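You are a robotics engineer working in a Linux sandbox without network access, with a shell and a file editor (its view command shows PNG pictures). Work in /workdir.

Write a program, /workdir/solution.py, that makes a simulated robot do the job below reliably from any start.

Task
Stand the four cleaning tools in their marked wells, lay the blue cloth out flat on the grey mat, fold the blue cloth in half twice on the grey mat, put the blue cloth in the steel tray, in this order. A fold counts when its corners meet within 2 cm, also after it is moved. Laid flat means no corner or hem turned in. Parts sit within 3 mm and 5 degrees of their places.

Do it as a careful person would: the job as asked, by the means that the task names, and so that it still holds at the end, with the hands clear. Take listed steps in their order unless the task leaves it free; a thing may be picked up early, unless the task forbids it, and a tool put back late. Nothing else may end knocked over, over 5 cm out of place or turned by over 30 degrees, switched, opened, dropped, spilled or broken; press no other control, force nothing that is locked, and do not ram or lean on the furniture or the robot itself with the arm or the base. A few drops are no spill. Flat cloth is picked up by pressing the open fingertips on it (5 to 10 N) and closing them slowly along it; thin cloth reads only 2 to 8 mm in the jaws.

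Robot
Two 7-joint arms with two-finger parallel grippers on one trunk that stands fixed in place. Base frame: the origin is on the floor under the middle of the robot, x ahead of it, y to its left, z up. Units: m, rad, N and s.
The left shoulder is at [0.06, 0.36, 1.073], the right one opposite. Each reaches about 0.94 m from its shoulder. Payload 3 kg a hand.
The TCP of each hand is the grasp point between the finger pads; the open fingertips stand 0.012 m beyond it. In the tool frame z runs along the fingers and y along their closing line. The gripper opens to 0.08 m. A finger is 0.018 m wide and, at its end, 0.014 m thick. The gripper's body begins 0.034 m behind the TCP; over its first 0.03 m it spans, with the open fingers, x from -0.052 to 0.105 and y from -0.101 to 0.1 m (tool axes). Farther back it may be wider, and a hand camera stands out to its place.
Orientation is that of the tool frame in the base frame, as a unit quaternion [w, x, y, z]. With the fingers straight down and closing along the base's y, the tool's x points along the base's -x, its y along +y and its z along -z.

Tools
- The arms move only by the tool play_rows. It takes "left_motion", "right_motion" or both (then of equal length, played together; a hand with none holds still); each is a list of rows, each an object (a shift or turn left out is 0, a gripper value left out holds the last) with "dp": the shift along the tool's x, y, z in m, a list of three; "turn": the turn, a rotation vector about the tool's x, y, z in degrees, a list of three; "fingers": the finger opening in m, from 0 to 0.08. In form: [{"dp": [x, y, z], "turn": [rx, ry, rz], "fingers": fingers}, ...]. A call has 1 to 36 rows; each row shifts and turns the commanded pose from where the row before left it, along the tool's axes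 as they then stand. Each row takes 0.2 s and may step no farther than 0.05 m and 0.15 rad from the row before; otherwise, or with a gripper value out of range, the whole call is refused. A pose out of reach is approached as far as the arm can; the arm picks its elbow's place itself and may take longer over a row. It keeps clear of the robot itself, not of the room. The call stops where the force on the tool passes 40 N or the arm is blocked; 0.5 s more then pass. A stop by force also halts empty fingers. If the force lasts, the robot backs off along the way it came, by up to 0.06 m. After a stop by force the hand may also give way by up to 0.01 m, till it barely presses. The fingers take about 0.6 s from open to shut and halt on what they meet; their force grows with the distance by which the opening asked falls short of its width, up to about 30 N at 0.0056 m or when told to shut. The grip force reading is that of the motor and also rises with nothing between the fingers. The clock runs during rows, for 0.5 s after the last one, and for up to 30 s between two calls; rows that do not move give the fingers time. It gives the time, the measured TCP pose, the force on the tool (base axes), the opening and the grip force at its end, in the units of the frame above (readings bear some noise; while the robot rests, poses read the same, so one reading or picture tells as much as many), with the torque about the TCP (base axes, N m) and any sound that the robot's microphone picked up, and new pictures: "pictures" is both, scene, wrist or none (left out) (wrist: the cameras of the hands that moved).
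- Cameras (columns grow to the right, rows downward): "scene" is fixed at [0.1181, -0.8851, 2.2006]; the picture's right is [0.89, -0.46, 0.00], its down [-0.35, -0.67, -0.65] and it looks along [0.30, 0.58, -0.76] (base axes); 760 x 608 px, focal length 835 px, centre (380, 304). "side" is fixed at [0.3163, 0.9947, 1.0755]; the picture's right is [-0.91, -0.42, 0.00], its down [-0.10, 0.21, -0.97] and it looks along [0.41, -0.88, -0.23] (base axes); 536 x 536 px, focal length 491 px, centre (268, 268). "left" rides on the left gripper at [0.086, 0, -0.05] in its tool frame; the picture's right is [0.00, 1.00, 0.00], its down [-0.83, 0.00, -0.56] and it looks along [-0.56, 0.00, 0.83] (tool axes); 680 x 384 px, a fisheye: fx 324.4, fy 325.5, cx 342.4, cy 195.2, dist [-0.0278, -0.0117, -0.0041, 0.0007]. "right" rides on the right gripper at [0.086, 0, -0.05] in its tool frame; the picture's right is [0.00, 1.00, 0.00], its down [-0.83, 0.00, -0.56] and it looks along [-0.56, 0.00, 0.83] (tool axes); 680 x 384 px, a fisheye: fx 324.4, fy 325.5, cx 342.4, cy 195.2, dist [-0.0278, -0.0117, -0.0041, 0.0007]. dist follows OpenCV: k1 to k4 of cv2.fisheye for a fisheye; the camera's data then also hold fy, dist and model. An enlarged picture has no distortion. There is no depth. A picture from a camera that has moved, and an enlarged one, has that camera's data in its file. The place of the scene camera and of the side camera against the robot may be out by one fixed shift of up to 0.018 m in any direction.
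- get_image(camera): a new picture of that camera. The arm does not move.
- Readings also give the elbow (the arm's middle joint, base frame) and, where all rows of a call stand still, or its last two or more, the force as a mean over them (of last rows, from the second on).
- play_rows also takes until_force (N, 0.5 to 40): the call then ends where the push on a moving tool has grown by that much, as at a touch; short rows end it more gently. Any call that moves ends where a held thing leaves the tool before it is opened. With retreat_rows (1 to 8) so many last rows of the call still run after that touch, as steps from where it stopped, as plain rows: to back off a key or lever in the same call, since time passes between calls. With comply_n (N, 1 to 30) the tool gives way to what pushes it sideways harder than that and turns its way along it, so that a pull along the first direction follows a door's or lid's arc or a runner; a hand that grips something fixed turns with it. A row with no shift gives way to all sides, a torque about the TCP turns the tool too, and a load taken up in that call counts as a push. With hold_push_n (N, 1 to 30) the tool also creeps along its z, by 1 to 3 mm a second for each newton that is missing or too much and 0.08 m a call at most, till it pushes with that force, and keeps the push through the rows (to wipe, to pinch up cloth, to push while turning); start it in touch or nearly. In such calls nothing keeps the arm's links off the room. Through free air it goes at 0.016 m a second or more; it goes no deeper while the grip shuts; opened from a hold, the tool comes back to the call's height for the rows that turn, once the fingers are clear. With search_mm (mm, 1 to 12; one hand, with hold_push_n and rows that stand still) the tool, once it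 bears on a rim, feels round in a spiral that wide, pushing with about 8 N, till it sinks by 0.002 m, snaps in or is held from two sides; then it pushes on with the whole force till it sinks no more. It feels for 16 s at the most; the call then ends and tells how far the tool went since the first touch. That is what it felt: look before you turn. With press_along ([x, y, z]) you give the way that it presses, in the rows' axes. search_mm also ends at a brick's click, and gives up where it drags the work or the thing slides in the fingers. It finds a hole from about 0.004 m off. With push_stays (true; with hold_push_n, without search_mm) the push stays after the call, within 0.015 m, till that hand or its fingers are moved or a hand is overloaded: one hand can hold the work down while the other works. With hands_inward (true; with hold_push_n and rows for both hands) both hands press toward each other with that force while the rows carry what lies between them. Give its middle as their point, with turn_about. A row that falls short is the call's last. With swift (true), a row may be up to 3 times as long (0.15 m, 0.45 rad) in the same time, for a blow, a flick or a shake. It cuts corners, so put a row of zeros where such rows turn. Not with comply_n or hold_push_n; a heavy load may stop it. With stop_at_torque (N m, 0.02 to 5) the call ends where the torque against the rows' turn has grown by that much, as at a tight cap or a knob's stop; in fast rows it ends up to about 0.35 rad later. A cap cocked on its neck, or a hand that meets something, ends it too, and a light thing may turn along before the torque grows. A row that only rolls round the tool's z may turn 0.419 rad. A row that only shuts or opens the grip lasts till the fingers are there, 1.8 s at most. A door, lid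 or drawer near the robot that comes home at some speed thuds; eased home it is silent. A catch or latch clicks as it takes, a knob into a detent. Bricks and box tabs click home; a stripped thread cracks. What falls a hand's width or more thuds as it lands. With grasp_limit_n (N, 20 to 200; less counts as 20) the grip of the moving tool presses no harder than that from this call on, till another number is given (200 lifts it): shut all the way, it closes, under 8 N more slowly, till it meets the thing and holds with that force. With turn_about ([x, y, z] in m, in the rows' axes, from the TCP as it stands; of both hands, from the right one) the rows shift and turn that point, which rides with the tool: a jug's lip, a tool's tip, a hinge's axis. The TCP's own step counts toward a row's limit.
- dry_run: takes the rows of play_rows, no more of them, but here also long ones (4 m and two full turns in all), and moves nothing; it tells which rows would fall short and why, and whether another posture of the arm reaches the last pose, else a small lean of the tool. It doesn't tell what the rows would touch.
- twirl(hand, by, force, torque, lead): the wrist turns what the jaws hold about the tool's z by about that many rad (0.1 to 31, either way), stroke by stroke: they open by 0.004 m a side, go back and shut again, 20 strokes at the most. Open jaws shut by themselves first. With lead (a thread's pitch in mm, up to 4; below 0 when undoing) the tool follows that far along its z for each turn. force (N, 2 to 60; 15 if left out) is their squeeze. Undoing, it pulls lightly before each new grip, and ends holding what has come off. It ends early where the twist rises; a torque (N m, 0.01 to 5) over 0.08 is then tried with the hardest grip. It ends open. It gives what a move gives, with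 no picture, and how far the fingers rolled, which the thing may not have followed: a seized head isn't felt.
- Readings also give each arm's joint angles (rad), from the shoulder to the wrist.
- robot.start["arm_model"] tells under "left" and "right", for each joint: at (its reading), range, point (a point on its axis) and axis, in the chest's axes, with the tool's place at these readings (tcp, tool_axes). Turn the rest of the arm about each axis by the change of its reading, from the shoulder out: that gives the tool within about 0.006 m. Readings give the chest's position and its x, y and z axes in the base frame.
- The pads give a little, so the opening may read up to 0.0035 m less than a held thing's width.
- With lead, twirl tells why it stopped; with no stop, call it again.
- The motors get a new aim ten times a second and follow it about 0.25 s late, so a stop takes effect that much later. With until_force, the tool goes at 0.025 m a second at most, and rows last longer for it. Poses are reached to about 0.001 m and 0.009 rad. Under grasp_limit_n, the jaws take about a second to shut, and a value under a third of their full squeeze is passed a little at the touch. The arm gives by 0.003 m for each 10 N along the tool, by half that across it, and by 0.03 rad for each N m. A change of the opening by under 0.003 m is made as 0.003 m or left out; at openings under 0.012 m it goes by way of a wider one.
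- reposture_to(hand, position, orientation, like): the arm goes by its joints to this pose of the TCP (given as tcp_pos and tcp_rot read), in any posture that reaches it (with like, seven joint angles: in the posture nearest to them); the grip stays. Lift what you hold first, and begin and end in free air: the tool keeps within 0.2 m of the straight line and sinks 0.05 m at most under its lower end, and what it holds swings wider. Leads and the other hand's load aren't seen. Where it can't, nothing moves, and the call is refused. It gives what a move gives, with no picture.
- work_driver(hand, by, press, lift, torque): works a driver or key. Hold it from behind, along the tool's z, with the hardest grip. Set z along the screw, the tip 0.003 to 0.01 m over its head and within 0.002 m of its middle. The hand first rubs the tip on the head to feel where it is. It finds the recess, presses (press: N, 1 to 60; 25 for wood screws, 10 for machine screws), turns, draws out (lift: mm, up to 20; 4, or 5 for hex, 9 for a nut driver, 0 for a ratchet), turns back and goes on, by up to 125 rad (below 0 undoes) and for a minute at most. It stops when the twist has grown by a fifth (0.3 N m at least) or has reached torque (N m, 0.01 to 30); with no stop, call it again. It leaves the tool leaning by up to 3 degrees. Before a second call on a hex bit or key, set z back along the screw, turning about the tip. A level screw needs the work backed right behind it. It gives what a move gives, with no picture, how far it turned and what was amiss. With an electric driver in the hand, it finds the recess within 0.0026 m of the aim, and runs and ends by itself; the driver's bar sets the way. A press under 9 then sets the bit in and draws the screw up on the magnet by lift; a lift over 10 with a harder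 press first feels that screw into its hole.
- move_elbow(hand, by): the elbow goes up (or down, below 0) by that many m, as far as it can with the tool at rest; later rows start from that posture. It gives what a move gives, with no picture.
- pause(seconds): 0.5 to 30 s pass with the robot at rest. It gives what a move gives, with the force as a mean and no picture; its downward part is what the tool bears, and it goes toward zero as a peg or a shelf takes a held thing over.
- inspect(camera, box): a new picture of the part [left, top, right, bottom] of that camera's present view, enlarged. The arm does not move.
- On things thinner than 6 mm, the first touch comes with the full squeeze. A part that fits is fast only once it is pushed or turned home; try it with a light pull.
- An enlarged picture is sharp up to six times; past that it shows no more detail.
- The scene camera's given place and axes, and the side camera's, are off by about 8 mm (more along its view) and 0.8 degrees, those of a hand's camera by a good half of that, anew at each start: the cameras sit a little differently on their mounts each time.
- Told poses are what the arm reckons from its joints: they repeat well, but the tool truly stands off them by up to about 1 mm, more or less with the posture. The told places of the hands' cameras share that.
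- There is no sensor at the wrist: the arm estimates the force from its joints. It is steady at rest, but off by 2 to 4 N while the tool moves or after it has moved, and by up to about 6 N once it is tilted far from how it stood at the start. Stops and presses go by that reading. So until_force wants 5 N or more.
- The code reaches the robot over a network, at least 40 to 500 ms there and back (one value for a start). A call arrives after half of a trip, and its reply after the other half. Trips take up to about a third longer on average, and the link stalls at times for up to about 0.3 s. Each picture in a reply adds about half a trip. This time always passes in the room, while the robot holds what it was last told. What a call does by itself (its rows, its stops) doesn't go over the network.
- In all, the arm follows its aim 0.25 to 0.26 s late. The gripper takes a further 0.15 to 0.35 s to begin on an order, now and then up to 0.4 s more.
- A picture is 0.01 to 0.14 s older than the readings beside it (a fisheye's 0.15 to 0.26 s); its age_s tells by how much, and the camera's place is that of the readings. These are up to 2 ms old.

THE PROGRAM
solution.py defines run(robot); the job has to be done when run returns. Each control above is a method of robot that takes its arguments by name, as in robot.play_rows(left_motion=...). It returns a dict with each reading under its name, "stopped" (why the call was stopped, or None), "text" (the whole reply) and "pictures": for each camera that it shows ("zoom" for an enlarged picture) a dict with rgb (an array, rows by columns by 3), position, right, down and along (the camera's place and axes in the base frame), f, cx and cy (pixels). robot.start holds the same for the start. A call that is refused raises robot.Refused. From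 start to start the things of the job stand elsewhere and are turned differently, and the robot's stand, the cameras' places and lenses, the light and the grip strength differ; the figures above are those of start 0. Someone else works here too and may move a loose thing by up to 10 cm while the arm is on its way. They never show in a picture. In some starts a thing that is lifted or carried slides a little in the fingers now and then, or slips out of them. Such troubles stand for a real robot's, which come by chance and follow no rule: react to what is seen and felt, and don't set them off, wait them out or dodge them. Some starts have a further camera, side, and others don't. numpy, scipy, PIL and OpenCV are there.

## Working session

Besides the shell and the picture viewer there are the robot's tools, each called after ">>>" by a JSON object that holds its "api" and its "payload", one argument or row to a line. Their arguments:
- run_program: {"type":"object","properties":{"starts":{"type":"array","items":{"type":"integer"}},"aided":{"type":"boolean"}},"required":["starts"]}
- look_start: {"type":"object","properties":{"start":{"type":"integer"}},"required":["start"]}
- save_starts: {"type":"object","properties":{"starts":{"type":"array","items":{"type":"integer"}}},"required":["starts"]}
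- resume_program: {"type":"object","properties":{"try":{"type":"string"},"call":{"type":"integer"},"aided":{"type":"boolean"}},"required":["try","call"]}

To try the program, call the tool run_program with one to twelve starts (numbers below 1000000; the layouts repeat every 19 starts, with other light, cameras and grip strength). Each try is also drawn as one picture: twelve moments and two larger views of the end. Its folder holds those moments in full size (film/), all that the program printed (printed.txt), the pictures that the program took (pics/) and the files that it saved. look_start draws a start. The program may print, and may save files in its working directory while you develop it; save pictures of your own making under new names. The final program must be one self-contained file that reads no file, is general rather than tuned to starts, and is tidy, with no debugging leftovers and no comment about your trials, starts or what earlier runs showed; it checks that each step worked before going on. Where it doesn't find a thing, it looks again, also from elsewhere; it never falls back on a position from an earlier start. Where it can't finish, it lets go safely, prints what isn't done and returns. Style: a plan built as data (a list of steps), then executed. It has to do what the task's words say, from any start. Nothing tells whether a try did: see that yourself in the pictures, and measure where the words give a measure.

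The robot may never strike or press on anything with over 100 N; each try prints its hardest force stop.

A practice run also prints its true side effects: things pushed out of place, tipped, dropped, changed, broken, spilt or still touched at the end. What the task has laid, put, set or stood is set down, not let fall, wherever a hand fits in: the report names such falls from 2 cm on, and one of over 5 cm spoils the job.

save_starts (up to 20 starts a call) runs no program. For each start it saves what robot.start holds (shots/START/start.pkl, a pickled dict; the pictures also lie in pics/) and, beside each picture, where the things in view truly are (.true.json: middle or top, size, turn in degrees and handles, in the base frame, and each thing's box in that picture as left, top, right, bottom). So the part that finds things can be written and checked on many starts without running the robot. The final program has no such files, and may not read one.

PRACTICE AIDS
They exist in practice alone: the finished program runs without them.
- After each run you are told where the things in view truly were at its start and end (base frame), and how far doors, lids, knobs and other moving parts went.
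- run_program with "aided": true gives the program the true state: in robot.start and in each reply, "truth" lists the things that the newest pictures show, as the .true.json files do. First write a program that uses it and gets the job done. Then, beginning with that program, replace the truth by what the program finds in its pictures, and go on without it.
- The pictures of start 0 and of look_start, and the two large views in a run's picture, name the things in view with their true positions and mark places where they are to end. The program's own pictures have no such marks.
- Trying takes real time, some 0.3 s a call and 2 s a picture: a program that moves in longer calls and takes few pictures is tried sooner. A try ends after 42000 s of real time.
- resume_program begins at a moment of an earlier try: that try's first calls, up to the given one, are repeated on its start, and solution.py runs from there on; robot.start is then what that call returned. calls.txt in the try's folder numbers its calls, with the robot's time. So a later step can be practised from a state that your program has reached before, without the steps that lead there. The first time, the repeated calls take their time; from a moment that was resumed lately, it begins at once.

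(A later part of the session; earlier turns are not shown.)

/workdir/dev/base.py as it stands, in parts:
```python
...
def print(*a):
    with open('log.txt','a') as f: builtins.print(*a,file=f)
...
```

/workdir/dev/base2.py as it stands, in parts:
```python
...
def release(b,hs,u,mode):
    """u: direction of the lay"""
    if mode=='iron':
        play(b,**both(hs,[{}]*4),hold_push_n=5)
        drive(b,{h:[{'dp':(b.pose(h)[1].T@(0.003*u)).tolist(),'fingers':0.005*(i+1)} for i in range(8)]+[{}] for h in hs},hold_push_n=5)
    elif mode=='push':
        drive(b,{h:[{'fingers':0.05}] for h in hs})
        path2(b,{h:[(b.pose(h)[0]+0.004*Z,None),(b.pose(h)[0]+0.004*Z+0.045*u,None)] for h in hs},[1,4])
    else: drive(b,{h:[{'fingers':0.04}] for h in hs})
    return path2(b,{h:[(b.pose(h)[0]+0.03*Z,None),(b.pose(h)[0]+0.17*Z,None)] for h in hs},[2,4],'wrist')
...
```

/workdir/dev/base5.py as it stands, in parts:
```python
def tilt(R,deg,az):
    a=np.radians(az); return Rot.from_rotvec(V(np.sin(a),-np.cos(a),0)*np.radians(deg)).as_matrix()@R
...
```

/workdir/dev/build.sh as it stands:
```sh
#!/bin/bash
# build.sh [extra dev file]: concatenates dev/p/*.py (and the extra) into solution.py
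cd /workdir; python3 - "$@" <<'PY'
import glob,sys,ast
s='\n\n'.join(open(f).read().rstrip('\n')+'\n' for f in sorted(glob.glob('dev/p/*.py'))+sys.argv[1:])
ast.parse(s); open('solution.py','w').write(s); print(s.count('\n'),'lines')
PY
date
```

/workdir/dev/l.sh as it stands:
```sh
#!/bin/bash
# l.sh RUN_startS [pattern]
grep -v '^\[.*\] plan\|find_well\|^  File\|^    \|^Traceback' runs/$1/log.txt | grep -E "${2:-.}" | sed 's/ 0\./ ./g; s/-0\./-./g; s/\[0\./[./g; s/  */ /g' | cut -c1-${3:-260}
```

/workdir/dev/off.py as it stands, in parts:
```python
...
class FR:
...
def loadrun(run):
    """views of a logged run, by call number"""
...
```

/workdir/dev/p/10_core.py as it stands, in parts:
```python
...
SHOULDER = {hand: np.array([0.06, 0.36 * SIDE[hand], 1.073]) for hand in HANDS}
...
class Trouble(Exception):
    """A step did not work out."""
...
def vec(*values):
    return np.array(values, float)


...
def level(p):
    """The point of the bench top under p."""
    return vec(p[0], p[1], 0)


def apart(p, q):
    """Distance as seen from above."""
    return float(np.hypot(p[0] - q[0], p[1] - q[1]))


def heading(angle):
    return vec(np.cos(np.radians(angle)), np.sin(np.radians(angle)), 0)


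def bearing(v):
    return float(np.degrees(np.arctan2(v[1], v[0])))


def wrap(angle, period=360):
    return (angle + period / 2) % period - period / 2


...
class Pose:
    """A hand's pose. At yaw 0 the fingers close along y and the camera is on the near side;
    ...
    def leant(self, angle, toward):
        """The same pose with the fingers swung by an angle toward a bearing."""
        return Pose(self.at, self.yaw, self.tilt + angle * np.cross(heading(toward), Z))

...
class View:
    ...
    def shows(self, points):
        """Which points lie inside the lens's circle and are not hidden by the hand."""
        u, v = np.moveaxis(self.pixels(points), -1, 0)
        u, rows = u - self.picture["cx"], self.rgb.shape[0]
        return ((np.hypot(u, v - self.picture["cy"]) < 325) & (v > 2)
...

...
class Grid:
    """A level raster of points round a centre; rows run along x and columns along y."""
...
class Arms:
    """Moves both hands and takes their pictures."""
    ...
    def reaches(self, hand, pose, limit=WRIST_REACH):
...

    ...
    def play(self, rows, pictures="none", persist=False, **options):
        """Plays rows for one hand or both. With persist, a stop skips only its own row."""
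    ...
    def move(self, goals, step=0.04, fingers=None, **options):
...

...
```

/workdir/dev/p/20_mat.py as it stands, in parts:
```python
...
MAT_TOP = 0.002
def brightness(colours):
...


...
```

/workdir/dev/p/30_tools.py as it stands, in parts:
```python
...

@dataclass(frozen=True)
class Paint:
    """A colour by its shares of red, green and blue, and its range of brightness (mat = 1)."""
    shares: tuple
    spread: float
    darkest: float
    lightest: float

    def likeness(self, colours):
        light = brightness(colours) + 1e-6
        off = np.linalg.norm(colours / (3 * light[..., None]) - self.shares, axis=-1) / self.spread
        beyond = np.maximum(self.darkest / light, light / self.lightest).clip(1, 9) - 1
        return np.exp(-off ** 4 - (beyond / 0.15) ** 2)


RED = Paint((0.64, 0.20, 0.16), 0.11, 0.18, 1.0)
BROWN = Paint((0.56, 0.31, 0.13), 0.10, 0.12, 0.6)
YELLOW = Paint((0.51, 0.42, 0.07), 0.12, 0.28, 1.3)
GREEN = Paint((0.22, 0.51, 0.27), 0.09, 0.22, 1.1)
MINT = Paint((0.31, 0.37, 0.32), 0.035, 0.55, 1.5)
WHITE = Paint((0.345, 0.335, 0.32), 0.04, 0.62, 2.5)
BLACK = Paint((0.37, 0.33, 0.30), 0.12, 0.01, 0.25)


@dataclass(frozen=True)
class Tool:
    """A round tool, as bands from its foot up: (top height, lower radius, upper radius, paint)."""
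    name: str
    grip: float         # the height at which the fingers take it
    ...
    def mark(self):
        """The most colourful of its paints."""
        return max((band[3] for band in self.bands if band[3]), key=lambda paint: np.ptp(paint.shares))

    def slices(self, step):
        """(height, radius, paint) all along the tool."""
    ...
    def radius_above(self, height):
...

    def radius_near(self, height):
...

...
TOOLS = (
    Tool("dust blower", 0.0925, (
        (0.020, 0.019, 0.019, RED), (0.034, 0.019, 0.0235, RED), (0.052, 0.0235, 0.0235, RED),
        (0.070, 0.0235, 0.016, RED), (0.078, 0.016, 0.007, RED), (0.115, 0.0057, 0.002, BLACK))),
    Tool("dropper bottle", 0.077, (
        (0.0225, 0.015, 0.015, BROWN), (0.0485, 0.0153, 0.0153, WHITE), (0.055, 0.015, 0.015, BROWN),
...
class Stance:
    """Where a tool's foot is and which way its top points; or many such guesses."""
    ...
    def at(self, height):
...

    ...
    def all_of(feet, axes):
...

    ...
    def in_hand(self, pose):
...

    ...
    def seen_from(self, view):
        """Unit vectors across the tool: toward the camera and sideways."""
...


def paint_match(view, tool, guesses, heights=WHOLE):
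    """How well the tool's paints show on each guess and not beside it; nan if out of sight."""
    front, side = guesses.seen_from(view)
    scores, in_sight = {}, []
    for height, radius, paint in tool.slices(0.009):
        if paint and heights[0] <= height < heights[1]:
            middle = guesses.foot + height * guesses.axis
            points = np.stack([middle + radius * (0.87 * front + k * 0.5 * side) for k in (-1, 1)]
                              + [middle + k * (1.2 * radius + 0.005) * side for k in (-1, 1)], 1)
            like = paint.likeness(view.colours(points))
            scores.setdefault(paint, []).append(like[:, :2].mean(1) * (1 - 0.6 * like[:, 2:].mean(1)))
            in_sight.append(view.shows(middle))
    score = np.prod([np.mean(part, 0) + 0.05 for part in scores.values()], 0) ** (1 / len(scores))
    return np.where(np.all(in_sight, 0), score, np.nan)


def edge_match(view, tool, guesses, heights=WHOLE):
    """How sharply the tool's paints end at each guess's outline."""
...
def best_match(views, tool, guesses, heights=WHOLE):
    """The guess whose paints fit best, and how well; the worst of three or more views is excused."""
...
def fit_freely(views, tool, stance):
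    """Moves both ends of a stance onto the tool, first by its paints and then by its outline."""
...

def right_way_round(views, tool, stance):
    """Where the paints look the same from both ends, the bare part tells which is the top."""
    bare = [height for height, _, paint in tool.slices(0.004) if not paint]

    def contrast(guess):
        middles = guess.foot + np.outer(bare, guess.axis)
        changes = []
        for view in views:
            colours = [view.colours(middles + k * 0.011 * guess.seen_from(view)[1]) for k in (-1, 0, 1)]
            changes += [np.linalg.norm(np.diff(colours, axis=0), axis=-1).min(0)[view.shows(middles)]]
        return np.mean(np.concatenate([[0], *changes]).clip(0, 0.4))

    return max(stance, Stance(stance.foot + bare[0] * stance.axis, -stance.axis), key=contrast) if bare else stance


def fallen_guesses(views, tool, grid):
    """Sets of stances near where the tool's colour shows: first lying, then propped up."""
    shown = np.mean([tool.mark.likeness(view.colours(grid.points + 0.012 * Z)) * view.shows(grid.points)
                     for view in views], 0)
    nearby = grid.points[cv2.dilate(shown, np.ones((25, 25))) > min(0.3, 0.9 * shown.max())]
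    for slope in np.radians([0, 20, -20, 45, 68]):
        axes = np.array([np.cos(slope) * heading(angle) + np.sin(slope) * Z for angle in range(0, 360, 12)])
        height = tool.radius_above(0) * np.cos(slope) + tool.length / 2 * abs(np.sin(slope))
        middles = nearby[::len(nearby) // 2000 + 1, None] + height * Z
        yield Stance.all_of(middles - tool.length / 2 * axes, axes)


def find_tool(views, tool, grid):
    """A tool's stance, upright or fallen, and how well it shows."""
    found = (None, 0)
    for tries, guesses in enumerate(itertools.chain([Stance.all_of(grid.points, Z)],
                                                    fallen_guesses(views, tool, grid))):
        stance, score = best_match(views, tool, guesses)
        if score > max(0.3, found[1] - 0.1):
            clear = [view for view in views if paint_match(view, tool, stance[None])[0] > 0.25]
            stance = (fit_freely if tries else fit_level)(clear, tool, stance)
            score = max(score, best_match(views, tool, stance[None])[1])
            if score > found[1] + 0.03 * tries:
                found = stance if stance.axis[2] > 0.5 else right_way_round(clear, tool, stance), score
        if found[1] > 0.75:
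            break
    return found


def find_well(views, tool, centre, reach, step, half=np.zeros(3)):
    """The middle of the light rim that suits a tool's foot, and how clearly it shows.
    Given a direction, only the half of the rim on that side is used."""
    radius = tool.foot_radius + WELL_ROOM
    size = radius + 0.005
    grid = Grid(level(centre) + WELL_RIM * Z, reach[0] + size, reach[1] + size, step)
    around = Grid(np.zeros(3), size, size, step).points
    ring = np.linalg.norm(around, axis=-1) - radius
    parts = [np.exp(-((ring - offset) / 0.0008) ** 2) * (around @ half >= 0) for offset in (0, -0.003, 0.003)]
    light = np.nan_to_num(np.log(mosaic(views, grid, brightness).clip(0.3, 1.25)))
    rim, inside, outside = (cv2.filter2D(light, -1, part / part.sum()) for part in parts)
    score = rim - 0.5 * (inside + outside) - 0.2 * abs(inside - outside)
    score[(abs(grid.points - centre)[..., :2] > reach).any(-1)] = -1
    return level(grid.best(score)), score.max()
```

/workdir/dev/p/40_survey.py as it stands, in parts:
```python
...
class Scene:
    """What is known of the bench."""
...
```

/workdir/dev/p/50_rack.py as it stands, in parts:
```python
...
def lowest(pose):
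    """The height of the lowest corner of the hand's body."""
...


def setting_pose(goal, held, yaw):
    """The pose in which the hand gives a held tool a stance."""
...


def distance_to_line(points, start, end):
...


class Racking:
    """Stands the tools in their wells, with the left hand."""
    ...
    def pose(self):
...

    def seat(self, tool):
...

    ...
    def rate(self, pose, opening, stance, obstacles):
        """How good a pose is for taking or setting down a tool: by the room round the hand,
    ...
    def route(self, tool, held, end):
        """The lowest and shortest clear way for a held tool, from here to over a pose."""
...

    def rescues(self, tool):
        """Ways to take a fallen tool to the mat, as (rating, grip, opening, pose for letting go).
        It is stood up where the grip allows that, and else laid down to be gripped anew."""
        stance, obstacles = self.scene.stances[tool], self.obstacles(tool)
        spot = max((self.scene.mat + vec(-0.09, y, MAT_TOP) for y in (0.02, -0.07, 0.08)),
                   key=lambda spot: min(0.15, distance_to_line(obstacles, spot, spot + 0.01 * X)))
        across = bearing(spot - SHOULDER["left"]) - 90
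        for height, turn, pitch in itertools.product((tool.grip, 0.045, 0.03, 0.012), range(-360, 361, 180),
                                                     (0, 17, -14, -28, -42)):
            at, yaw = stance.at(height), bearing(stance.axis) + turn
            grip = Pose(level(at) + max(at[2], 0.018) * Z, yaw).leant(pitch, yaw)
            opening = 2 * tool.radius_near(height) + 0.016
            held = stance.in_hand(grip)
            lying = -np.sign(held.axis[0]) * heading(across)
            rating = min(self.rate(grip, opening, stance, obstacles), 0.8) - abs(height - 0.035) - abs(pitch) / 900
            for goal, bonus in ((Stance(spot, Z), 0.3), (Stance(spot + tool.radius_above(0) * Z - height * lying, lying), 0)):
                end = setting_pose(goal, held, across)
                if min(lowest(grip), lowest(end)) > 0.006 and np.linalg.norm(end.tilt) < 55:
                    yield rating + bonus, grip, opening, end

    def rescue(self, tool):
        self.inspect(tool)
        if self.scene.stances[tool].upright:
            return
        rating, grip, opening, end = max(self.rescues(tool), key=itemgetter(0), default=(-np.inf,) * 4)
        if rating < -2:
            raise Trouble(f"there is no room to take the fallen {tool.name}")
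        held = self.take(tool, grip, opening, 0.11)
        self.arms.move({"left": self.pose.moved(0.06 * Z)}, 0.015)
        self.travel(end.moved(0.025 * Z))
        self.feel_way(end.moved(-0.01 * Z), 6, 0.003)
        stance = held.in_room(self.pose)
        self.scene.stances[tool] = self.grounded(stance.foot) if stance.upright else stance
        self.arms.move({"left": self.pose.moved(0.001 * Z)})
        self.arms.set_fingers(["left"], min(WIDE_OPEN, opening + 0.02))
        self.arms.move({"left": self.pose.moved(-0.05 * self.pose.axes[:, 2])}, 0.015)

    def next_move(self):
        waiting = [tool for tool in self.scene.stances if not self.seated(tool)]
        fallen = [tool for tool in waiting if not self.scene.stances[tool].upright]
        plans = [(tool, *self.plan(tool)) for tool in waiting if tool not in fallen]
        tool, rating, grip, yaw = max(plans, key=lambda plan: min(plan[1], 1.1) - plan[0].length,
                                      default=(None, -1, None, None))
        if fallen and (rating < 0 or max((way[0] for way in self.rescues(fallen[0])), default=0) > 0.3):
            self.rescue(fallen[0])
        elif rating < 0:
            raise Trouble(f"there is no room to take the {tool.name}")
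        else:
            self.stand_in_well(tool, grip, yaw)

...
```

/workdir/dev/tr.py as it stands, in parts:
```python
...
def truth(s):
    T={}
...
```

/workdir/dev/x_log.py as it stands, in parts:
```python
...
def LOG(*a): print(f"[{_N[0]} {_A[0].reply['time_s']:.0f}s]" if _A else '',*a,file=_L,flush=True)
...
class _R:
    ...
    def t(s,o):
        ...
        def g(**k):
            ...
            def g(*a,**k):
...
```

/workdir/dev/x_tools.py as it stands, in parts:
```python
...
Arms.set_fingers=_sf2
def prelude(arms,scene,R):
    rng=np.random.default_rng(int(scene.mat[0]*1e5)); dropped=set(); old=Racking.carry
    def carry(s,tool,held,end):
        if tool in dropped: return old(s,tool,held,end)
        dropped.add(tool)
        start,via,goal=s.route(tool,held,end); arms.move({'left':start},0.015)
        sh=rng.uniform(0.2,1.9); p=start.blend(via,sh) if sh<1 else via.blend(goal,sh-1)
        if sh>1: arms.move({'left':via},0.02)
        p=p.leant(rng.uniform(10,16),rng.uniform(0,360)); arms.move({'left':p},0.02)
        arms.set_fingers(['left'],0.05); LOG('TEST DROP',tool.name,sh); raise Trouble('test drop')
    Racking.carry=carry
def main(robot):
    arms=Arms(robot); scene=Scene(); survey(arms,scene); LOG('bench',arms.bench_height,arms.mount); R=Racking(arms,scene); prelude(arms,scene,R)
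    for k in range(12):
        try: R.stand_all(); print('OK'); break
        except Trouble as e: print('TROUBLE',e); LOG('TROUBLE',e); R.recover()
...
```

```bash
cd /workdir; python3 - <<'E'
p='dev/p/30_tools.py'; s=open(p).read()
a=s.index('@dataclass(frozen=True)\nclass Paint'); b=s.index('@dataclass(frozen=True)\nclass Tool')
s=s[:a]+'''@dataclass(frozen=True)
class Paint:
    """A colour by its hue, and by its ranges of saturation and brightness (the mat's is 1)."""
    hue: float
    leeway: float
    saturation: tuple
    light: tuple

    def likeness(self, colours):
        light = brightness(colours) + 1e-6
        red, green, blue = np.moveaxis(colours, -1, 0) / (3 * light)
        a, b = red - (green + blue) / 2, 0.866 * (green - blue)
        off = wrap(np.degrees(np.arctan2(b, a)) - self.hue) / self.leeway
        saturation = np.hypot(a, b)
        paler = (saturation - saturation.clip(*self.saturation)) / (0.012 + 0.12 * self.saturation[0])
        darker = np.log(light / light.clip(*self.light)) / 0.14
        return np.exp(-np.square(off * off) - paler * paler - darker * darker)


RED = Paint(3, 10, (0.28, 1), (0.18, 1.1))
BROWN = Paint(23, 11, (0.2, 1), (0.12, 0.8))
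YELLOW = Paint(56, 18, (0.17, 1), (0.28, 1.5))
GREEN = Paint(131, 14, (0.18, 1), (0.22, 1.1))
MINT = Paint(130, 42, (0.04, 0.1), (0.55, 1.7))
WHITE = Paint(0, 999, (0, 0.055), (0.62, 2.5))


'''+s[b:]
s=s.replace("(0.115, 0.0057, 0.002, BLACK)","(0.115, 0.0057, 0.002, None)")
s=s.replace("key=lambda paint: np.ptp(paint.shares))","key=lambda paint: paint.saturation)")
s=s.replace("scores.setdefault(paint, []).append(like[:, :2].mean(1) * (1 - 0.6 * like[:, 2:].mean(1)))",
"beside = like[:, 2:].mean(1) * (0.2 if paint is WHITE else 0.6)\n            scores.setdefault(paint, []).append(like[:, :2].mean(1) * (1 - beside))")
a=s.index('def right_way_round('); b=s.index('def fallen_guesses(')
s=s[:a]+'''def right_way_round(views, tool, stance):
    """Where the paints look alike from both ends, the bare part tells which is the top."""
    bare = [height for height, _, paint in tool.slices(0.004) if not paint]

    def fit(guess):
        middles = guess.foot + np.outer(bare, guess.axis)
        changes = [[0]]
        for view in views:
            colours = [view.colours(middles + k * 0.011 * guess.seen_from(view)[1]) for k in (-1, 0, 1)]
            changes.append(np.linalg.norm(np.diff(colours, axis=0), axis=-1).min(0)[view.shows(middles)])
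        return np.concatenate(changes).clip(0, 0.4).mean() + outline_score(views, tool, guess)

    if not bare:
        return stance
    return max(stance, fit_freely(views, tool, Stance(stance.at(bare[0]), -stance.axis)), key=fit)


def outline_score(views, tool, stance):
    return np.mean([edge_match(view, tool, stance[None])[0] for view in views])


'''+s[b:]
a=s.index('def find_tool('); b=s.index('def find_well(')
s=s[:a]+'''def find_tool(views, tool, grid):
    """A tool's stance, upright or fallen, and how well it shows."""
    found, best = (None, 0), 0
    for tries, guesses in enumerate(itertools.chain([Stance.all_of(grid.points, Z)],
                                                    fallen_guesses(views, tool, grid))):
        stance, score = best_match(views, tool, guesses)
        if score > max(0.3, found[1] - 0.15):
            clear = [view for view in views if paint_match(view, tool, stance[None])[0] > 0.25]
            stance = (fit_freely if tries else fit_level)(clear, tool, stance)
            if stance.axis[2] < 0.5:
                stance = right_way_round(clear, tool, stance)
            score = max(score, best_match(views, tool, stance[None])[1])
            merit = score + outline_score(clear, tool, stance) - 0.04 * tries
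            if merit > best:
                found, best = (stance, score), merit
        if found[1] > 0.75 and best > 1.25:
            break
    return found


'''+s[b:]
open(p,'w').write(s)
E
cat > dev/t3.py <<'E'
exec(open('/workdir/dev/off.py').read())
import time
for run in sys.argv[1:]:
    V=loadrun(run); seen=set(); out=[]
    for l in open(f'runs/{run}/log.txt'):
        m=re.search(r'find_tool \(\((V\d+), (V\d+), (V\d+)\), (\w+ \w+)\)',l)
        if not m: continue
        ns=[int(x[1:]) for x in m.groups()[:3]]
        if not all(n in V for n in ns): continue
        vs=[V[n] for n in ns]; t=[x for x in TOOLS if x.name==m[4]][0]; T=vs[-1].truth[t.name]; c=np.array(T['centre'])-vs[0].arms.bench_height*Z
        close=vs[0].pose.at[2]<0.25; key=(t.name,tuple((c*100).round()),close)
        if key in seen or c[2]<0 or sum(v.shows(c[None])[0] for v in vs)<2: continue
        seen.add(key); t0=time.time()
        st,sc=find_tool(vs,t,Grid(level(c)+vec(.011,.007,0),.09,.09,.003 if close else .004))
        if st is None: out.append(f'{ns[0]} {t.name[:4]} NONE'); continue
        e=np.linalg.norm(st.at(t.length/2)-c)*1e3; tl=np.degrees(np.arccos(st.axis[2]))
        bad=e>(6 if close else 12) or abs(tl-T['tilt'])>10 or sc<.55
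        out.append(f"{'**' if bad else ''}{ns[0]}{'c' if close else ''} {t.name[:4]} {T['tilt']}/{tl:.0f} e{e:.0f} s{sc:.2f}+{outline_score(vs,t,st):.2f}")
    print(run,' | '.join(out),flush=True)
E
(python3 dev/t3.py 033_start11 033_start13 033_start14 032_start7 > /tmp/a.txt &  python3 dev/t3.py 033_start15 033_start6 033_start18 032_start{0,1,2,3,4} > /tmp/b.txt; wait); cat /tmp/a.txt /tmp/b.txt
```

```text
033_start11 17 dust 0/0 e3 s1.05+0.38 | 17 drop 0/0 e1 s0.92+0.77 | 17 swab 0/0 e1 s1.02+0.81 | 17 lens 0/0 e1 s1.04+0.89 | 36 drop 90/88 e2 s0.95+0.78 | 36 lens 90/94 e2 s0.73+0.71 | 50c drop 90/89 e3 s1.02+0.90 | 129c lens 90/87 e2 s0.96+1.06 | 305 dust 90/88 e1 s1.05+0.80 | 356c dust 90/89 e2 s1.05+0.84 | 404c dust 94/94 e0 s1.05+0.83
033_start13 17 dust 0/0 e2 s1.04+0.41 | 17 drop 0/0 e2 s1.00+0.83 | 17 swab 0/0 e2 s1.03+0.74 | 17 lens 0/0 e3 s1.02+0.64 | 36 drop 90/86 e3 s0.79+0.69 | 55 drop 90/99 e4 s0.72+0.54 | **55 swab 89/104 e8 s0.63+0.42 | 82 lens 90/85 e3 s0.72+0.67 | 118 dust 0/0 e2 s1.02+0.40 | 149c drop 90/88 e3 s0.78+0.68 | 182c lens 90/87 e3 s0.86+0.75 | 297c swab 89/87 e3 s0.83+0.51 | 316c lens 90/86 e3 s1.04+0.92 | 335c drop 90/88 e3 s0.83+0.75 | 354c swab 89/90 e2 s0.83+0.63 | 382c drop 90/90 e3 s0.89+0.78 | 401c swab 89/90 e2 s0.77+0.62 | 440c swab 89/89 e2 s0.81+0.62 | 459c lens 90/87 e3 s0.97+0.81 | 478c lens 90/87 e3 s0.97+0.78 | 497c lens 90/86 e4 s0.99+0.83 | 573c lens 90/86 e3 s1.00+0.86
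033_start14 17 dust 0/0 e2 s1.05+0.54 | 17 drop 0/0 e1 s1.00+0.77 | 17 swab 0/0 e1 s1.02+0.73 | 17 lens 0/0 e1 s1.03+0.79 | 36 drop 90/91 e3 s0.90+0.84 | 55 drop 90/91 e2 s0.87+0.78 | 55 swab 78/78 e1 s0.77+0.66 | 69c swab 78/79 e1 s0.89+0.72 | 88c drop 90/90 e2 s0.95+0.83 | 107c swab 89/90 e1 s0.98+0.75 | 126c drop 90/90 e1 s0.94+0.90
032_start7 17 dust 0/0 e2 s1.05+0.37 | 17 drop 0/0 e1 s1.01+0.79 | 17 swab 0/0 e2 s1.04+0.67 | 17 lens 0/0 e1 s1.03+0.75 | **85 drop 0/21 e7 s0.70+0.37 | 85 lens 90/86 e1 s1.02+0.86
033_start15 17 dust 0/0 e1 s1.05+0.42 | 17 drop 0/0 e1 s1.03+0.82 | 17 swab 0/0 e1 s1.04+0.72 | 17 lens 0/0 e1 s1.01+0.61 | 36 drop 81/82 e1 s0.99+0.89 | 55 swab 89/90 e1 s1.05+0.89 | 62c drop 81/81 e2 s0.98+0.89 | 93 swab 89/91 e1 s1.05+0.85 | 93 lens 90/86 e2 s1.05+1.07 | 129 dust 107/99 e0 s1.05+0.64 | 129 swab 89/90 e1 s0.84+0.80 | 129 lens 90/92 e2 s1.03+0.99 | 154c swab 89/88 e1 s0.97+0.85 | 173c lens 90/91 e1 s1.03+0.99 | 213c dust 107/99 e3 s1.05+0.75 | 248 dust 90/99 e2 s0.86+0.26 | **248 lens 90/0 e58 s0.79+0.54 | **273c lens 90/0 e61 s0.84+0.43 | 292c dust 90/89 e2 s1.05+0.85 | 311c swab 89/91 e1 s1.05+0.86 | 344c lens 90/88 e1 s1.05+1.00 | 446c drop 90/90 e2 s0.94+0.89
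033_start6 17 dust 0/0 e1 s1.05+0.43 | 17 drop 0/0 e1 s1.00+0.80 | 17 swab 0/0 e1 s1.05+0.81 | 17 lens 0/0 e0 s1.03+0.87 | 36 drop 0/0 e9 s0.83+0.39 | 72 swab 89/90 e2 s1.04+0.89 | 72 lens 0/0 e1 s1.02+0.86 | 100c swab 89/88 e0 s1.00+0.88 | 119c swab 89/88 e1 s0.98+0.80 | 138c swab 89/89 e1 s0.98+0.79 | 157c swab 89/89 e1 s0.97+0.78 | 195c swab 89/88 e1 s0.97+0.80 | 233c swab 89/90 e1 s0.97+0.79 | 281c swab 89/88 e0 s0.97+0.81 | 328 dust 90/89 e3 s1.05+0.87 | 335c dust 90/90 e1 s1.05+0.92 | 365 dust 90/89 e2 s1.05+0.83 | 372c dust 90/91 e1 s1.05+0.90
033_start18 17 dust 0/0 e3 s1.05+0.46 | 17 drop 0/0 e0 s0.96+0.85 | 17 swab 0/0 e1 s1.01+0.67 | 17 lens 0/0 e1 s1.02+0.64 | 42 drop 90/91 e5 s0.87+0.61 | 67 swab 89/89 e1 s0.89+0.74 | 81c swab 89/90 e2 s1.01+0.81 | 112 lens 90/87 e2 s1.03+0.94 | 126c lens 90/93 e3 s1.04+0.99 | 156 dust 90/89 e1 s1.05+0.86 | 156 drop 90/87 e2 s0.84+0.60 | 181c drop 90/88 e2 s0.88+0.64 | 200 drop 90/87 e5 s0.83+0.63 | 214c dust 90/90 e1 s1.05+0.79 | 254c drop 90/88 e2 s0.96+0.69 | 273 drop 90/88 e4 s0.89+0.69 | 298c drop 90/88 e2 s1.00+0.81 | 351c lens 90/88 e1 s1.05+0.99 | 370c lens 90/88 e1 s1.05+0.97 | 452c dust 90/90 e1 s1.05+0.74
032_start0 17 dust 0/0 e2 s1.02+0.39 | 17 drop 0/0 e1 s0.95+0.83 | 17 swab 0/0 e1 s0.96+0.64 | 17 lens 0/0 e2 s1.03+0.72
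032_start1 17 dust 0/0 e1 s1.01+0.40 | 17 drop 0/0 e1 s0.93+0.77 | 17 swab 0/0 e1 s0.95+0.63 | 17 lens 0/0 e1 s1.04+0.73
032_start2 17 dust 0/0 e1 s1.05+0.45 | 17 drop 0/0 e1 s1.00+0.82 | 17 swab 0/0 e2 s1.03+0.76 | 17 lens 0/0 e1 s1.02+0.86
032_start3 17 dust 0/0 e2 s1.01+0.38 | 17 drop 0/0 e2 s1.04+0.75 | 17 swab 0/0 e2 s1.03+0.72 | 17 lens 0/0 e2 s1.02+0.71
032_start4 17 dust 0/0 e2 s1.05+0.40 | 17 drop 0/0 e1 s0.84+0.70 | 17 swab 0/0 e2 s1.04+0.71 | 17 lens 0/0 e2 s1.01+0.71
```

```bash
cd /workdir; dev/l.sh 033_start6 'take|rescue|STOP|fingers|feel|TEXT' 215 | sed -n '/^\[1[0-9][0-9] /p' | cut -c1-215 | grep -v STOP | head -24; echo;  dev/l.sh 033_start18 'take|rescue|STOP|fingers|feel|TEXT' 215 | sed -n '/^\[19[0-9] /p;/^\[26[0-9] /p'; dev/l.sh 033_start15 'no room' | head -2;  dev/l.sh 033_start15 'take|rescue' 200| grep -B1 'rescue' | tail -n 22
```

```text
[109 260s] feel_way (P([.7432 .4354 .018 ] y-40 t[. .]), 6) -> False 
[110 262s] fingers 0 -> [(0.0207, 27.6)] P([.7432 .435 .0176] y-40 t[-.1 . ])
[110 262s] take (swab tube, P([.7427 .4347 .018 ] y-40 t[. .]), .0386, .1100) -> S([-.03 . .0065] [ 1. . -.03]) | true [.728, .448, .752] tilt 89
[113 271s] feel_way (P([.6786 .1349 .0096] y-110 t[-1.6 .6]), 6, .0030) -> True 
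[116 276s] rescue (swab tube) -> None | true [.705, .146, .754] tilt 89
[128 309s] feel_way (P([.699 .1277 .018 ] y-111 t[. .]), 6) -> False 
[129 311s] fingers 0 -> [(0.0207, 27.1)] P([.699 .1277 .0179] y-111 t[.1 .1])
[129 311s] take (swab tube, P([.6987 .1284 .018 ] y-111 t[. .]), .0386, .1100) -> S([-.03 . .005] [ 1. . -.024]) | true [.706, .146, .754] tilt 89
[132 319s] feel_way (P([.6786 .1348 .0083] y-110 t[-1.3 .5]), 6, .0030) -> True 
[135 323s] rescue (swab tube) -> None | true [.681, .155, .754] tilt 89
[147 356s] feel_way (P([.6752 .136 .018 ] y-109 t[. .]), 6) -> False 
[148 358s] fingers 0 -> [(0.0207, 26.8)] P([.675 .1362 .0174] y-109 t[. .])
[148 358s] take (swab tube, P([.6753 .1366 .018 ] y-109 t[. .]), .0386, .1100) -> S([-.03 -. .0049] [ 1. . -.023]) | true [.681, .155, .754] tilt 89
[151 366s] feel_way (P([.6786 .1348 .0082] y-110 t[-1.2 .4]), 6, .0030) -> True 
[154 370s] rescue (swab tube) -> None | true [.663, .16, .754] tilt 89
[166 407s] feel_way (P([.6581 .1415 .018 ] y-108 t[. .]), 6) -> False 
[167 409s] fingers 0 -> [(0.0207, 26.8)] P([.6581 .1406 .0175] y-108 t[-. .3])
[167 409s] take (swab tube, P([.6574 .1418 .018 ] y-108 t[. .]), .0386, .1100) -> S([-.03 -. .0047] [ 1. . -.025]) | true [.664, .16, .754] tilt 89
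[170 416s] feel_way (P([.6786 .1348 .008 ] y-110 t[-1.3 .5]), 6, .0030) -> True 
[173 421s] rescue (swab tube) -> None | true [.677, .156, .754] tilt 89
[185 459s] feel_way (P([.6715 .1378 .018 ] y-109 t[. .]), 6) -> False 
[186 460s] fingers 0 -> [(0.0207, 26.6)] P([.6717 .1377 .0176] y-109 t[-.1 .2])
[186 460s] take (swab tube, P([.6712 .1382 .018 ] y-109 t[. .]), .0386, .1100) -> S([-.03 . .0054] [ .999 . -.036]) | true [.678, .156, .754] tilt 89
[189 468s] feel_way (P([.6786 .1348 .0083] y-110 t[-1.9 .7]), 6, .0030) -> True 

[191 626s] feel_way (P([.8689 .4515 .018 ] y-170 t[ 2.3 -13.8]), 6) -> False 
[192 628s] fingers 0 -> [(0.0286, 43.4)] P([.8687 .4512 .0191] y-170 t[ 2.3 -13.9])
[192 628s] take (dropper bottle, P([.8673 .4513 .018 ] y-170 t[ 2.3 -13.8]), .0466, .1100) -> S([-.0302 -. -.0028] [.978 . .209]) | true [.882, .454, .755] tilt 90
[194 630s] STOP stopped in row 4 (left hand): the held thing left the tool; the commanded pose is now the measured one
[194 630s] TEXT heard: thud
[194 631s] rescue (., dropper bottle) TROUBLE stopped in row 4 (left hand): the held thing left the tool; the commanded pose is now the measured one
[264 942s] feel_way (P([.8267 .4443 .018 ] y-170 t[. .]), 6) -> False 
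[265 944s] fingers 0 -> [(0.0284, 44.1)] P([.827 .4437 .0179] y-171 t[.2 .1])
[265 944s] take (dropper bottle, P([.8283 .4441 .018 ] y-170 t[. .]), .0466, .1100) -> S([-.03 -. .0062] [ .999 -. -.042]) | true [.84, .446, .755] tilt 90
[267 946s] STOP stopped in row 4 (left hand): the held thing left the tool; the commanded pose is now the measured one
[267 946s] TEXT heard: thud
[267 947s] rescue (., dropper bottle) TROUBLE stopped in row 4 (left hand): the held thing left the tool; the commanded pose is now the measured one
[315 1012s] rescue (., swab tube) TROUBLE there is no room to take the fallen swab tube
[315 1012s] TROUBLE there is no room to take the fallen swab tube
[230 722s] rescue (dust blower) -> None | true [.561, .233, .767] tilt 86
[243 758s] take (., lens brush, P([.6333 .437 .018 ] y-17 t[. .]), .0320, .1100) TROUBLE the fingers missed the lens brush
[243 758s] rescue (., lens brush) TROUBLE the fingers missed the lens brush
[283 934s] take (lens brush, P([.6156 .4495 .018 ] y2 t[. .]), .0320, .1100) -> S([.03 . .0093] [-1. . .012]) | true [.637, .45, .748] tilt 90
[289 947s] rescue (lens brush) -> None | true [.565, .029, .75] tilt 90
[302 989s] take (dust blower, P([.4924 .2435 .0318] y-130 t[. .]), .0630, .1100) -> S([-.0279 -. -.0111] [.929 . .37 ]) | true [.516, .269, .765] tilt 90
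[308 1000s] rescue (dust blower) -> None | true [.6, .23, .765] tilt 90
[315 1012s] rescue (., swab tube) TROUBLE there is no room to take the fallen swab tube
--
[354 1171s] take (lens brush, P([.5526 .0104 .018 ] y-122 t[ 35.7 -22.1]), .0320, .1100) -> S([.0485 . .0544] [-.716 . -.698]) | true [.564, .029, .751] tilt 90
[360 1184s] rescue (lens brush) -> None | true [.578, .137, .794] tilt 1
[366 1197s] take (lens brush, P([.5785 .1359 .0745] y0 t[. .]), .0320, .0500) -> S([. . .0725] [ . . -1.]) | true [.579, .137, .794] tilt 0
[384 1227s] rescue (., swab tube) TROUBLE there is no room to take the fallen swab tube
[384 1227s] TROUBLE there is no room to take the fallen swab tube
[417 1366s] rescue (., swab tube) TROUBLE there is no room to take the fallen swab tube
--
[456 1541s] take (dropper bottle, P([.6242 .1336 .018 ] y32 t[-22.3 35.6]), .0352, .1100) -> S([.0563 . .0525] [-.733 . -.68 ]) | true [.595, .116, .757] tilt 90
[462 1555s] rescue (dropper bottle) -> None | true [.577, .136, .787] tilt 0
[464 1562s] take (., dropper bottle, P([.5779 .1357 .079 ] y0 t[. .]), .0340, .0500) TROUBLE the dropper bottle is not where it should be
[498 1697s] rescue (., swab tube) TROUBLE there is no room to take the fallen swab tube
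[498 1697s] TROUBLE there is no room to take the fallen swab tube
[531 1839s] rescue (., swab tube) TROUBLE there is no room to take the fallen swab tube
```

```bash
cd /workdir; python3 - <<'E'
p='dev/p/50_rack.py'; s=open(p).read()
a=s.index('    def rescues('); b=s.index('    def rescue(')
s=s[:a]+'''    def grips_on_fallen(self, tool, stance, heights, pitches):
        """(rating, grip, opening) for grips across a fallen tool."""
        obstacles = self.obstacles(tool)
        for height, turn, pitch in itertools.product(heights, range(-360, 361, 180), pitches):
            at, yaw = stance.at(height), bearing(stance.axis) + turn
            grip = Pose(level(at) + max(at[2], 0.018) * Z, yaw).leant(pitch, yaw)
            opening = 2 * tool.radius_near(height) + 0.018
            if lowest(grip) > 0.006:
                rating = min(self.rate(grip, opening, stance, obstacles), 0.8)
                yield rating - abs(height - 0.035) - abs(pitch) / 900, grip, opening

    def places_on_mat(self, tool):
        """(rating, stance) for standing a tool on the mat, or laying it where it can be stood up from."""
        obstacles = self.obstacles(tool)
        for x, y in itertools.product((-0.12, -0.04), (0.06, 0, -0.06)):
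            spot = self.scene.mat + vec(x, y, MAT_TOP)
            room = min(0.15, distance_to_line(obstacles, spot, spot + 0.01 * X)) - 0.1 * abs(y) + 0.01 * x
            yield 0.4 + room, Stance(spot, Z)
            for turn in (-90, 90):
                axis = heading(bearing(spot - SHOULDER["left"]) + turn)
                lying = Stance(spot + tool.radius_above(0) * Z - tool.length / 2 * axis, axis)
                if any(rating > 0.6 and lying.in_hand(grip).axis[0] < 0
                       for rating, grip, _ in self.grips_on_fallen(tool, lying, [tool.grip], [-42])):
                    yield room, lying

    def rescues(self, tool):
        """Ways to take a fallen tool to the mat, as (rating, grip, opening, pose for letting go).
        It is stood up where the grip allows that, and else laid down to be gripped anew."""
        stance, places = self.scene.stances[tool], list(self.places_on_mat(tool))
        grips = self.grips_on_fallen(tool, stance, (tool.grip, 0.045, 0.03, 0.012), (0, 17, -14, -28, -42))
        for (rating, grip, opening), (bonus, goal) in itertools.product([g for g in grips if g[0] > -2], places):
            held, outward = stance.in_hand(grip), bearing(goal.foot - SHOULDER["left"])
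            for end in (setting_pose(goal, held, outward + turn) for turn in (-90, 90)):
                if lowest(end) > 0.006 and np.linalg.norm(end.tilt) < 55 and self.arms.reaches("left", end):
                    yield rating + bonus, grip, opening, end

'''+s[b:]
s=s.replace("        if rating < -2:\n","        if rating < -1:\n")
s=s.replace("default=0) > 0.3):","default=0) > 0.45):")
open(p,'w').write(s)
p='dev/x_tools.py'; s=open(p).read()
a=s.index('def prelude'); b=s.index('def main')
s=s[:a]+'''def prelude(arms,scene,R):
    rng=np.random.default_rng(int(scene.mat[0]*1e6)); todo=[TOOLS[k] for k in rng.permutation(4)[:2]]; old=Racking.carry
    def carry(s,tool,held,end):
        if tool not in todo or not all(x.upright for x in scene.stances.values()): return old(s,tool,held,end)
        todo.remove(tool)
        start,via,goal=s.route(tool,held,end); arms.move({'left':start},0.015)
        legs=[int(apart(a.at,b.at)/0.02)+1 for a,b in ((start,via),(via,goal))]
        rows=arms.rows({'left':[via,goal]},legs); k=rng.integers(0,max(1,len(rows['left'])-3)); rows['left'][k]['fingers']=0.05
        arms.play(rows); LOG('TEST DROP',tool.name,k,len(rows['left'])); raise Trouble('test drop '+tool.name)
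    Racking.carry=carry
'''+s[b:]
s=s.replace('range(12)','range(8)')
open(p,'w').write(s)
E
cat > dev/t1.py <<'E'
exec(open('/workdir/dev/off.py').read())
import time
for mat in ((.768,.115),(.718,.065),(.568,.065),(.668,.215)):
  a=Arms(FR({})); m=vec(*mat,0); sc=Scene(m); al,up=np.mgrid[0:0.43:0.01, 0:0.27:0.01].reshape(2, -1, 1); sc.leaflet=m+vec(.2,.36,0)+al*-Y+up*vec(.55,0,1)
  sc.wells={t:m+vec(x,.23,0) for t,x in zip(TOOLS,(.108,.034,-.034,-.096))}; R=Racking(a,sc); sc.stances={t:R.seat(t) for t in TOOLS}
  for t in TOOLS:
    sc.stances[t]=Stance(m+vec(0,.36,t.radius_above(0)),heading(20)); t0=time.time()
    P=list(R.places_on_mat(t)); r=max(R.rescues(t),key=itemgetter(0)); 
    sc.stances[t]=max([p for p in P if not p[1].upright],key=itemgetter(0))[1]; r2=max(R.rescues(t),key=itemgetter(0))
    print(mat,t.name[:4],len(P),round(r[0],2),r[3].tilt.round(),'then',round(r2[0],2),(r2[3].at-m).round(3),r2[3].tilt.round(),round(r2[3].yaw),round(time.time()-t0,1)); sc.stances[t]=R.seat(t)
E
python3 dev/t1.py
```

```text
(0.768, 0.115) dust 16 0.94 [0. 0. 0.] then 1.25 [-0.04   0.     0.095] [-45.  17.   0.] -110 1.4
(0.768, 0.115) drop 16 0.94 [0. 0. 0.] then 1.26 [-0.04   0.001  0.079] [-45.  17.   0.] -110 1.4
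(0.768, 0.115) swab 16 0.94 [0. 0. 0.] then 1.25 [-0.039  0.004  0.092] [-45.  17.   0.] -110 1.5
(0.768, 0.115) lens 17 0.94 [0. 0. 0.] then 1.27 [-0.037  0.008  0.075] [-45.  17.   0.] -110 1.4
(0.718, 0.065) dust 16 0.94 [0. 0. 0.] then 1.25 [-0.04   0.     0.095] [-43.  21.   0.] -116 1.5
(0.718, 0.065) drop 16 0.94 [0. 0. 0.] then 1.26 [-0.04   0.001  0.079] [-43.  21.   0.] -116 1.5
(0.718, 0.065) swab 16 0.94 [0. 0. 0.] then 1.25 [-0.038  0.004  0.092] [-43.  21.   0.] -116 1.4
(0.718, 0.065) lens 17 0.94 [0. 0. 0.] then 1.27 [-0.037  0.007  0.074] [-43.  21.   0.] -116 1.6
(0.568, 0.065) dust 16 0.94 [0. 0. 0.] then 1.25 [-0.04   0.     0.095] [-41.  26.   0.] -122 1.6
(0.568, 0.065) drop 16 0.94 [0. 0. 0.] then 1.26 [-0.04   0.001  0.079] [-41.  26.   0.] -122 1.7
(0.568, 0.065) swab 16 0.94 [0. 0. 0.] then 1.25 [-0.038  0.003  0.092] [-41.  26.   0.] -122 1.7
(0.568, 0.065) lens 17 0.94 [0. 0. 0.] then 1.27 [-0.036  0.007  0.074] [-41.  26.   0.] -122 1.5
(0.668, 0.215) dust 16 0.94 [0. 0. 0.] then 1.25 [-0.04   0.     0.094] [-47.  12.   0.] -104 1.5
(0.668, 0.215) drop 16 0.94 [0. 0. 0.] then 1.26 [-0.04   0.001  0.079] [-47.  12.   0.] -104 1.5
(0.668, 0.215) swab 16 0.94 [0. 0. 0.] then 1.25 [-0.039  0.004  0.092] [-47.  12.   0.] -104 0.9
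(0.668, 0.215) lens 16 0.94 [0. 0. 0.] then 1.27 [-0.038  0.008  0.075] [-47.  12.   0.] -104 1.0
```

```bash
cd /workdir; dev/build.sh dev/x_log.py dev/x_tools.py
```

```text
1141 lines
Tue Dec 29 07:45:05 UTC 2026
```

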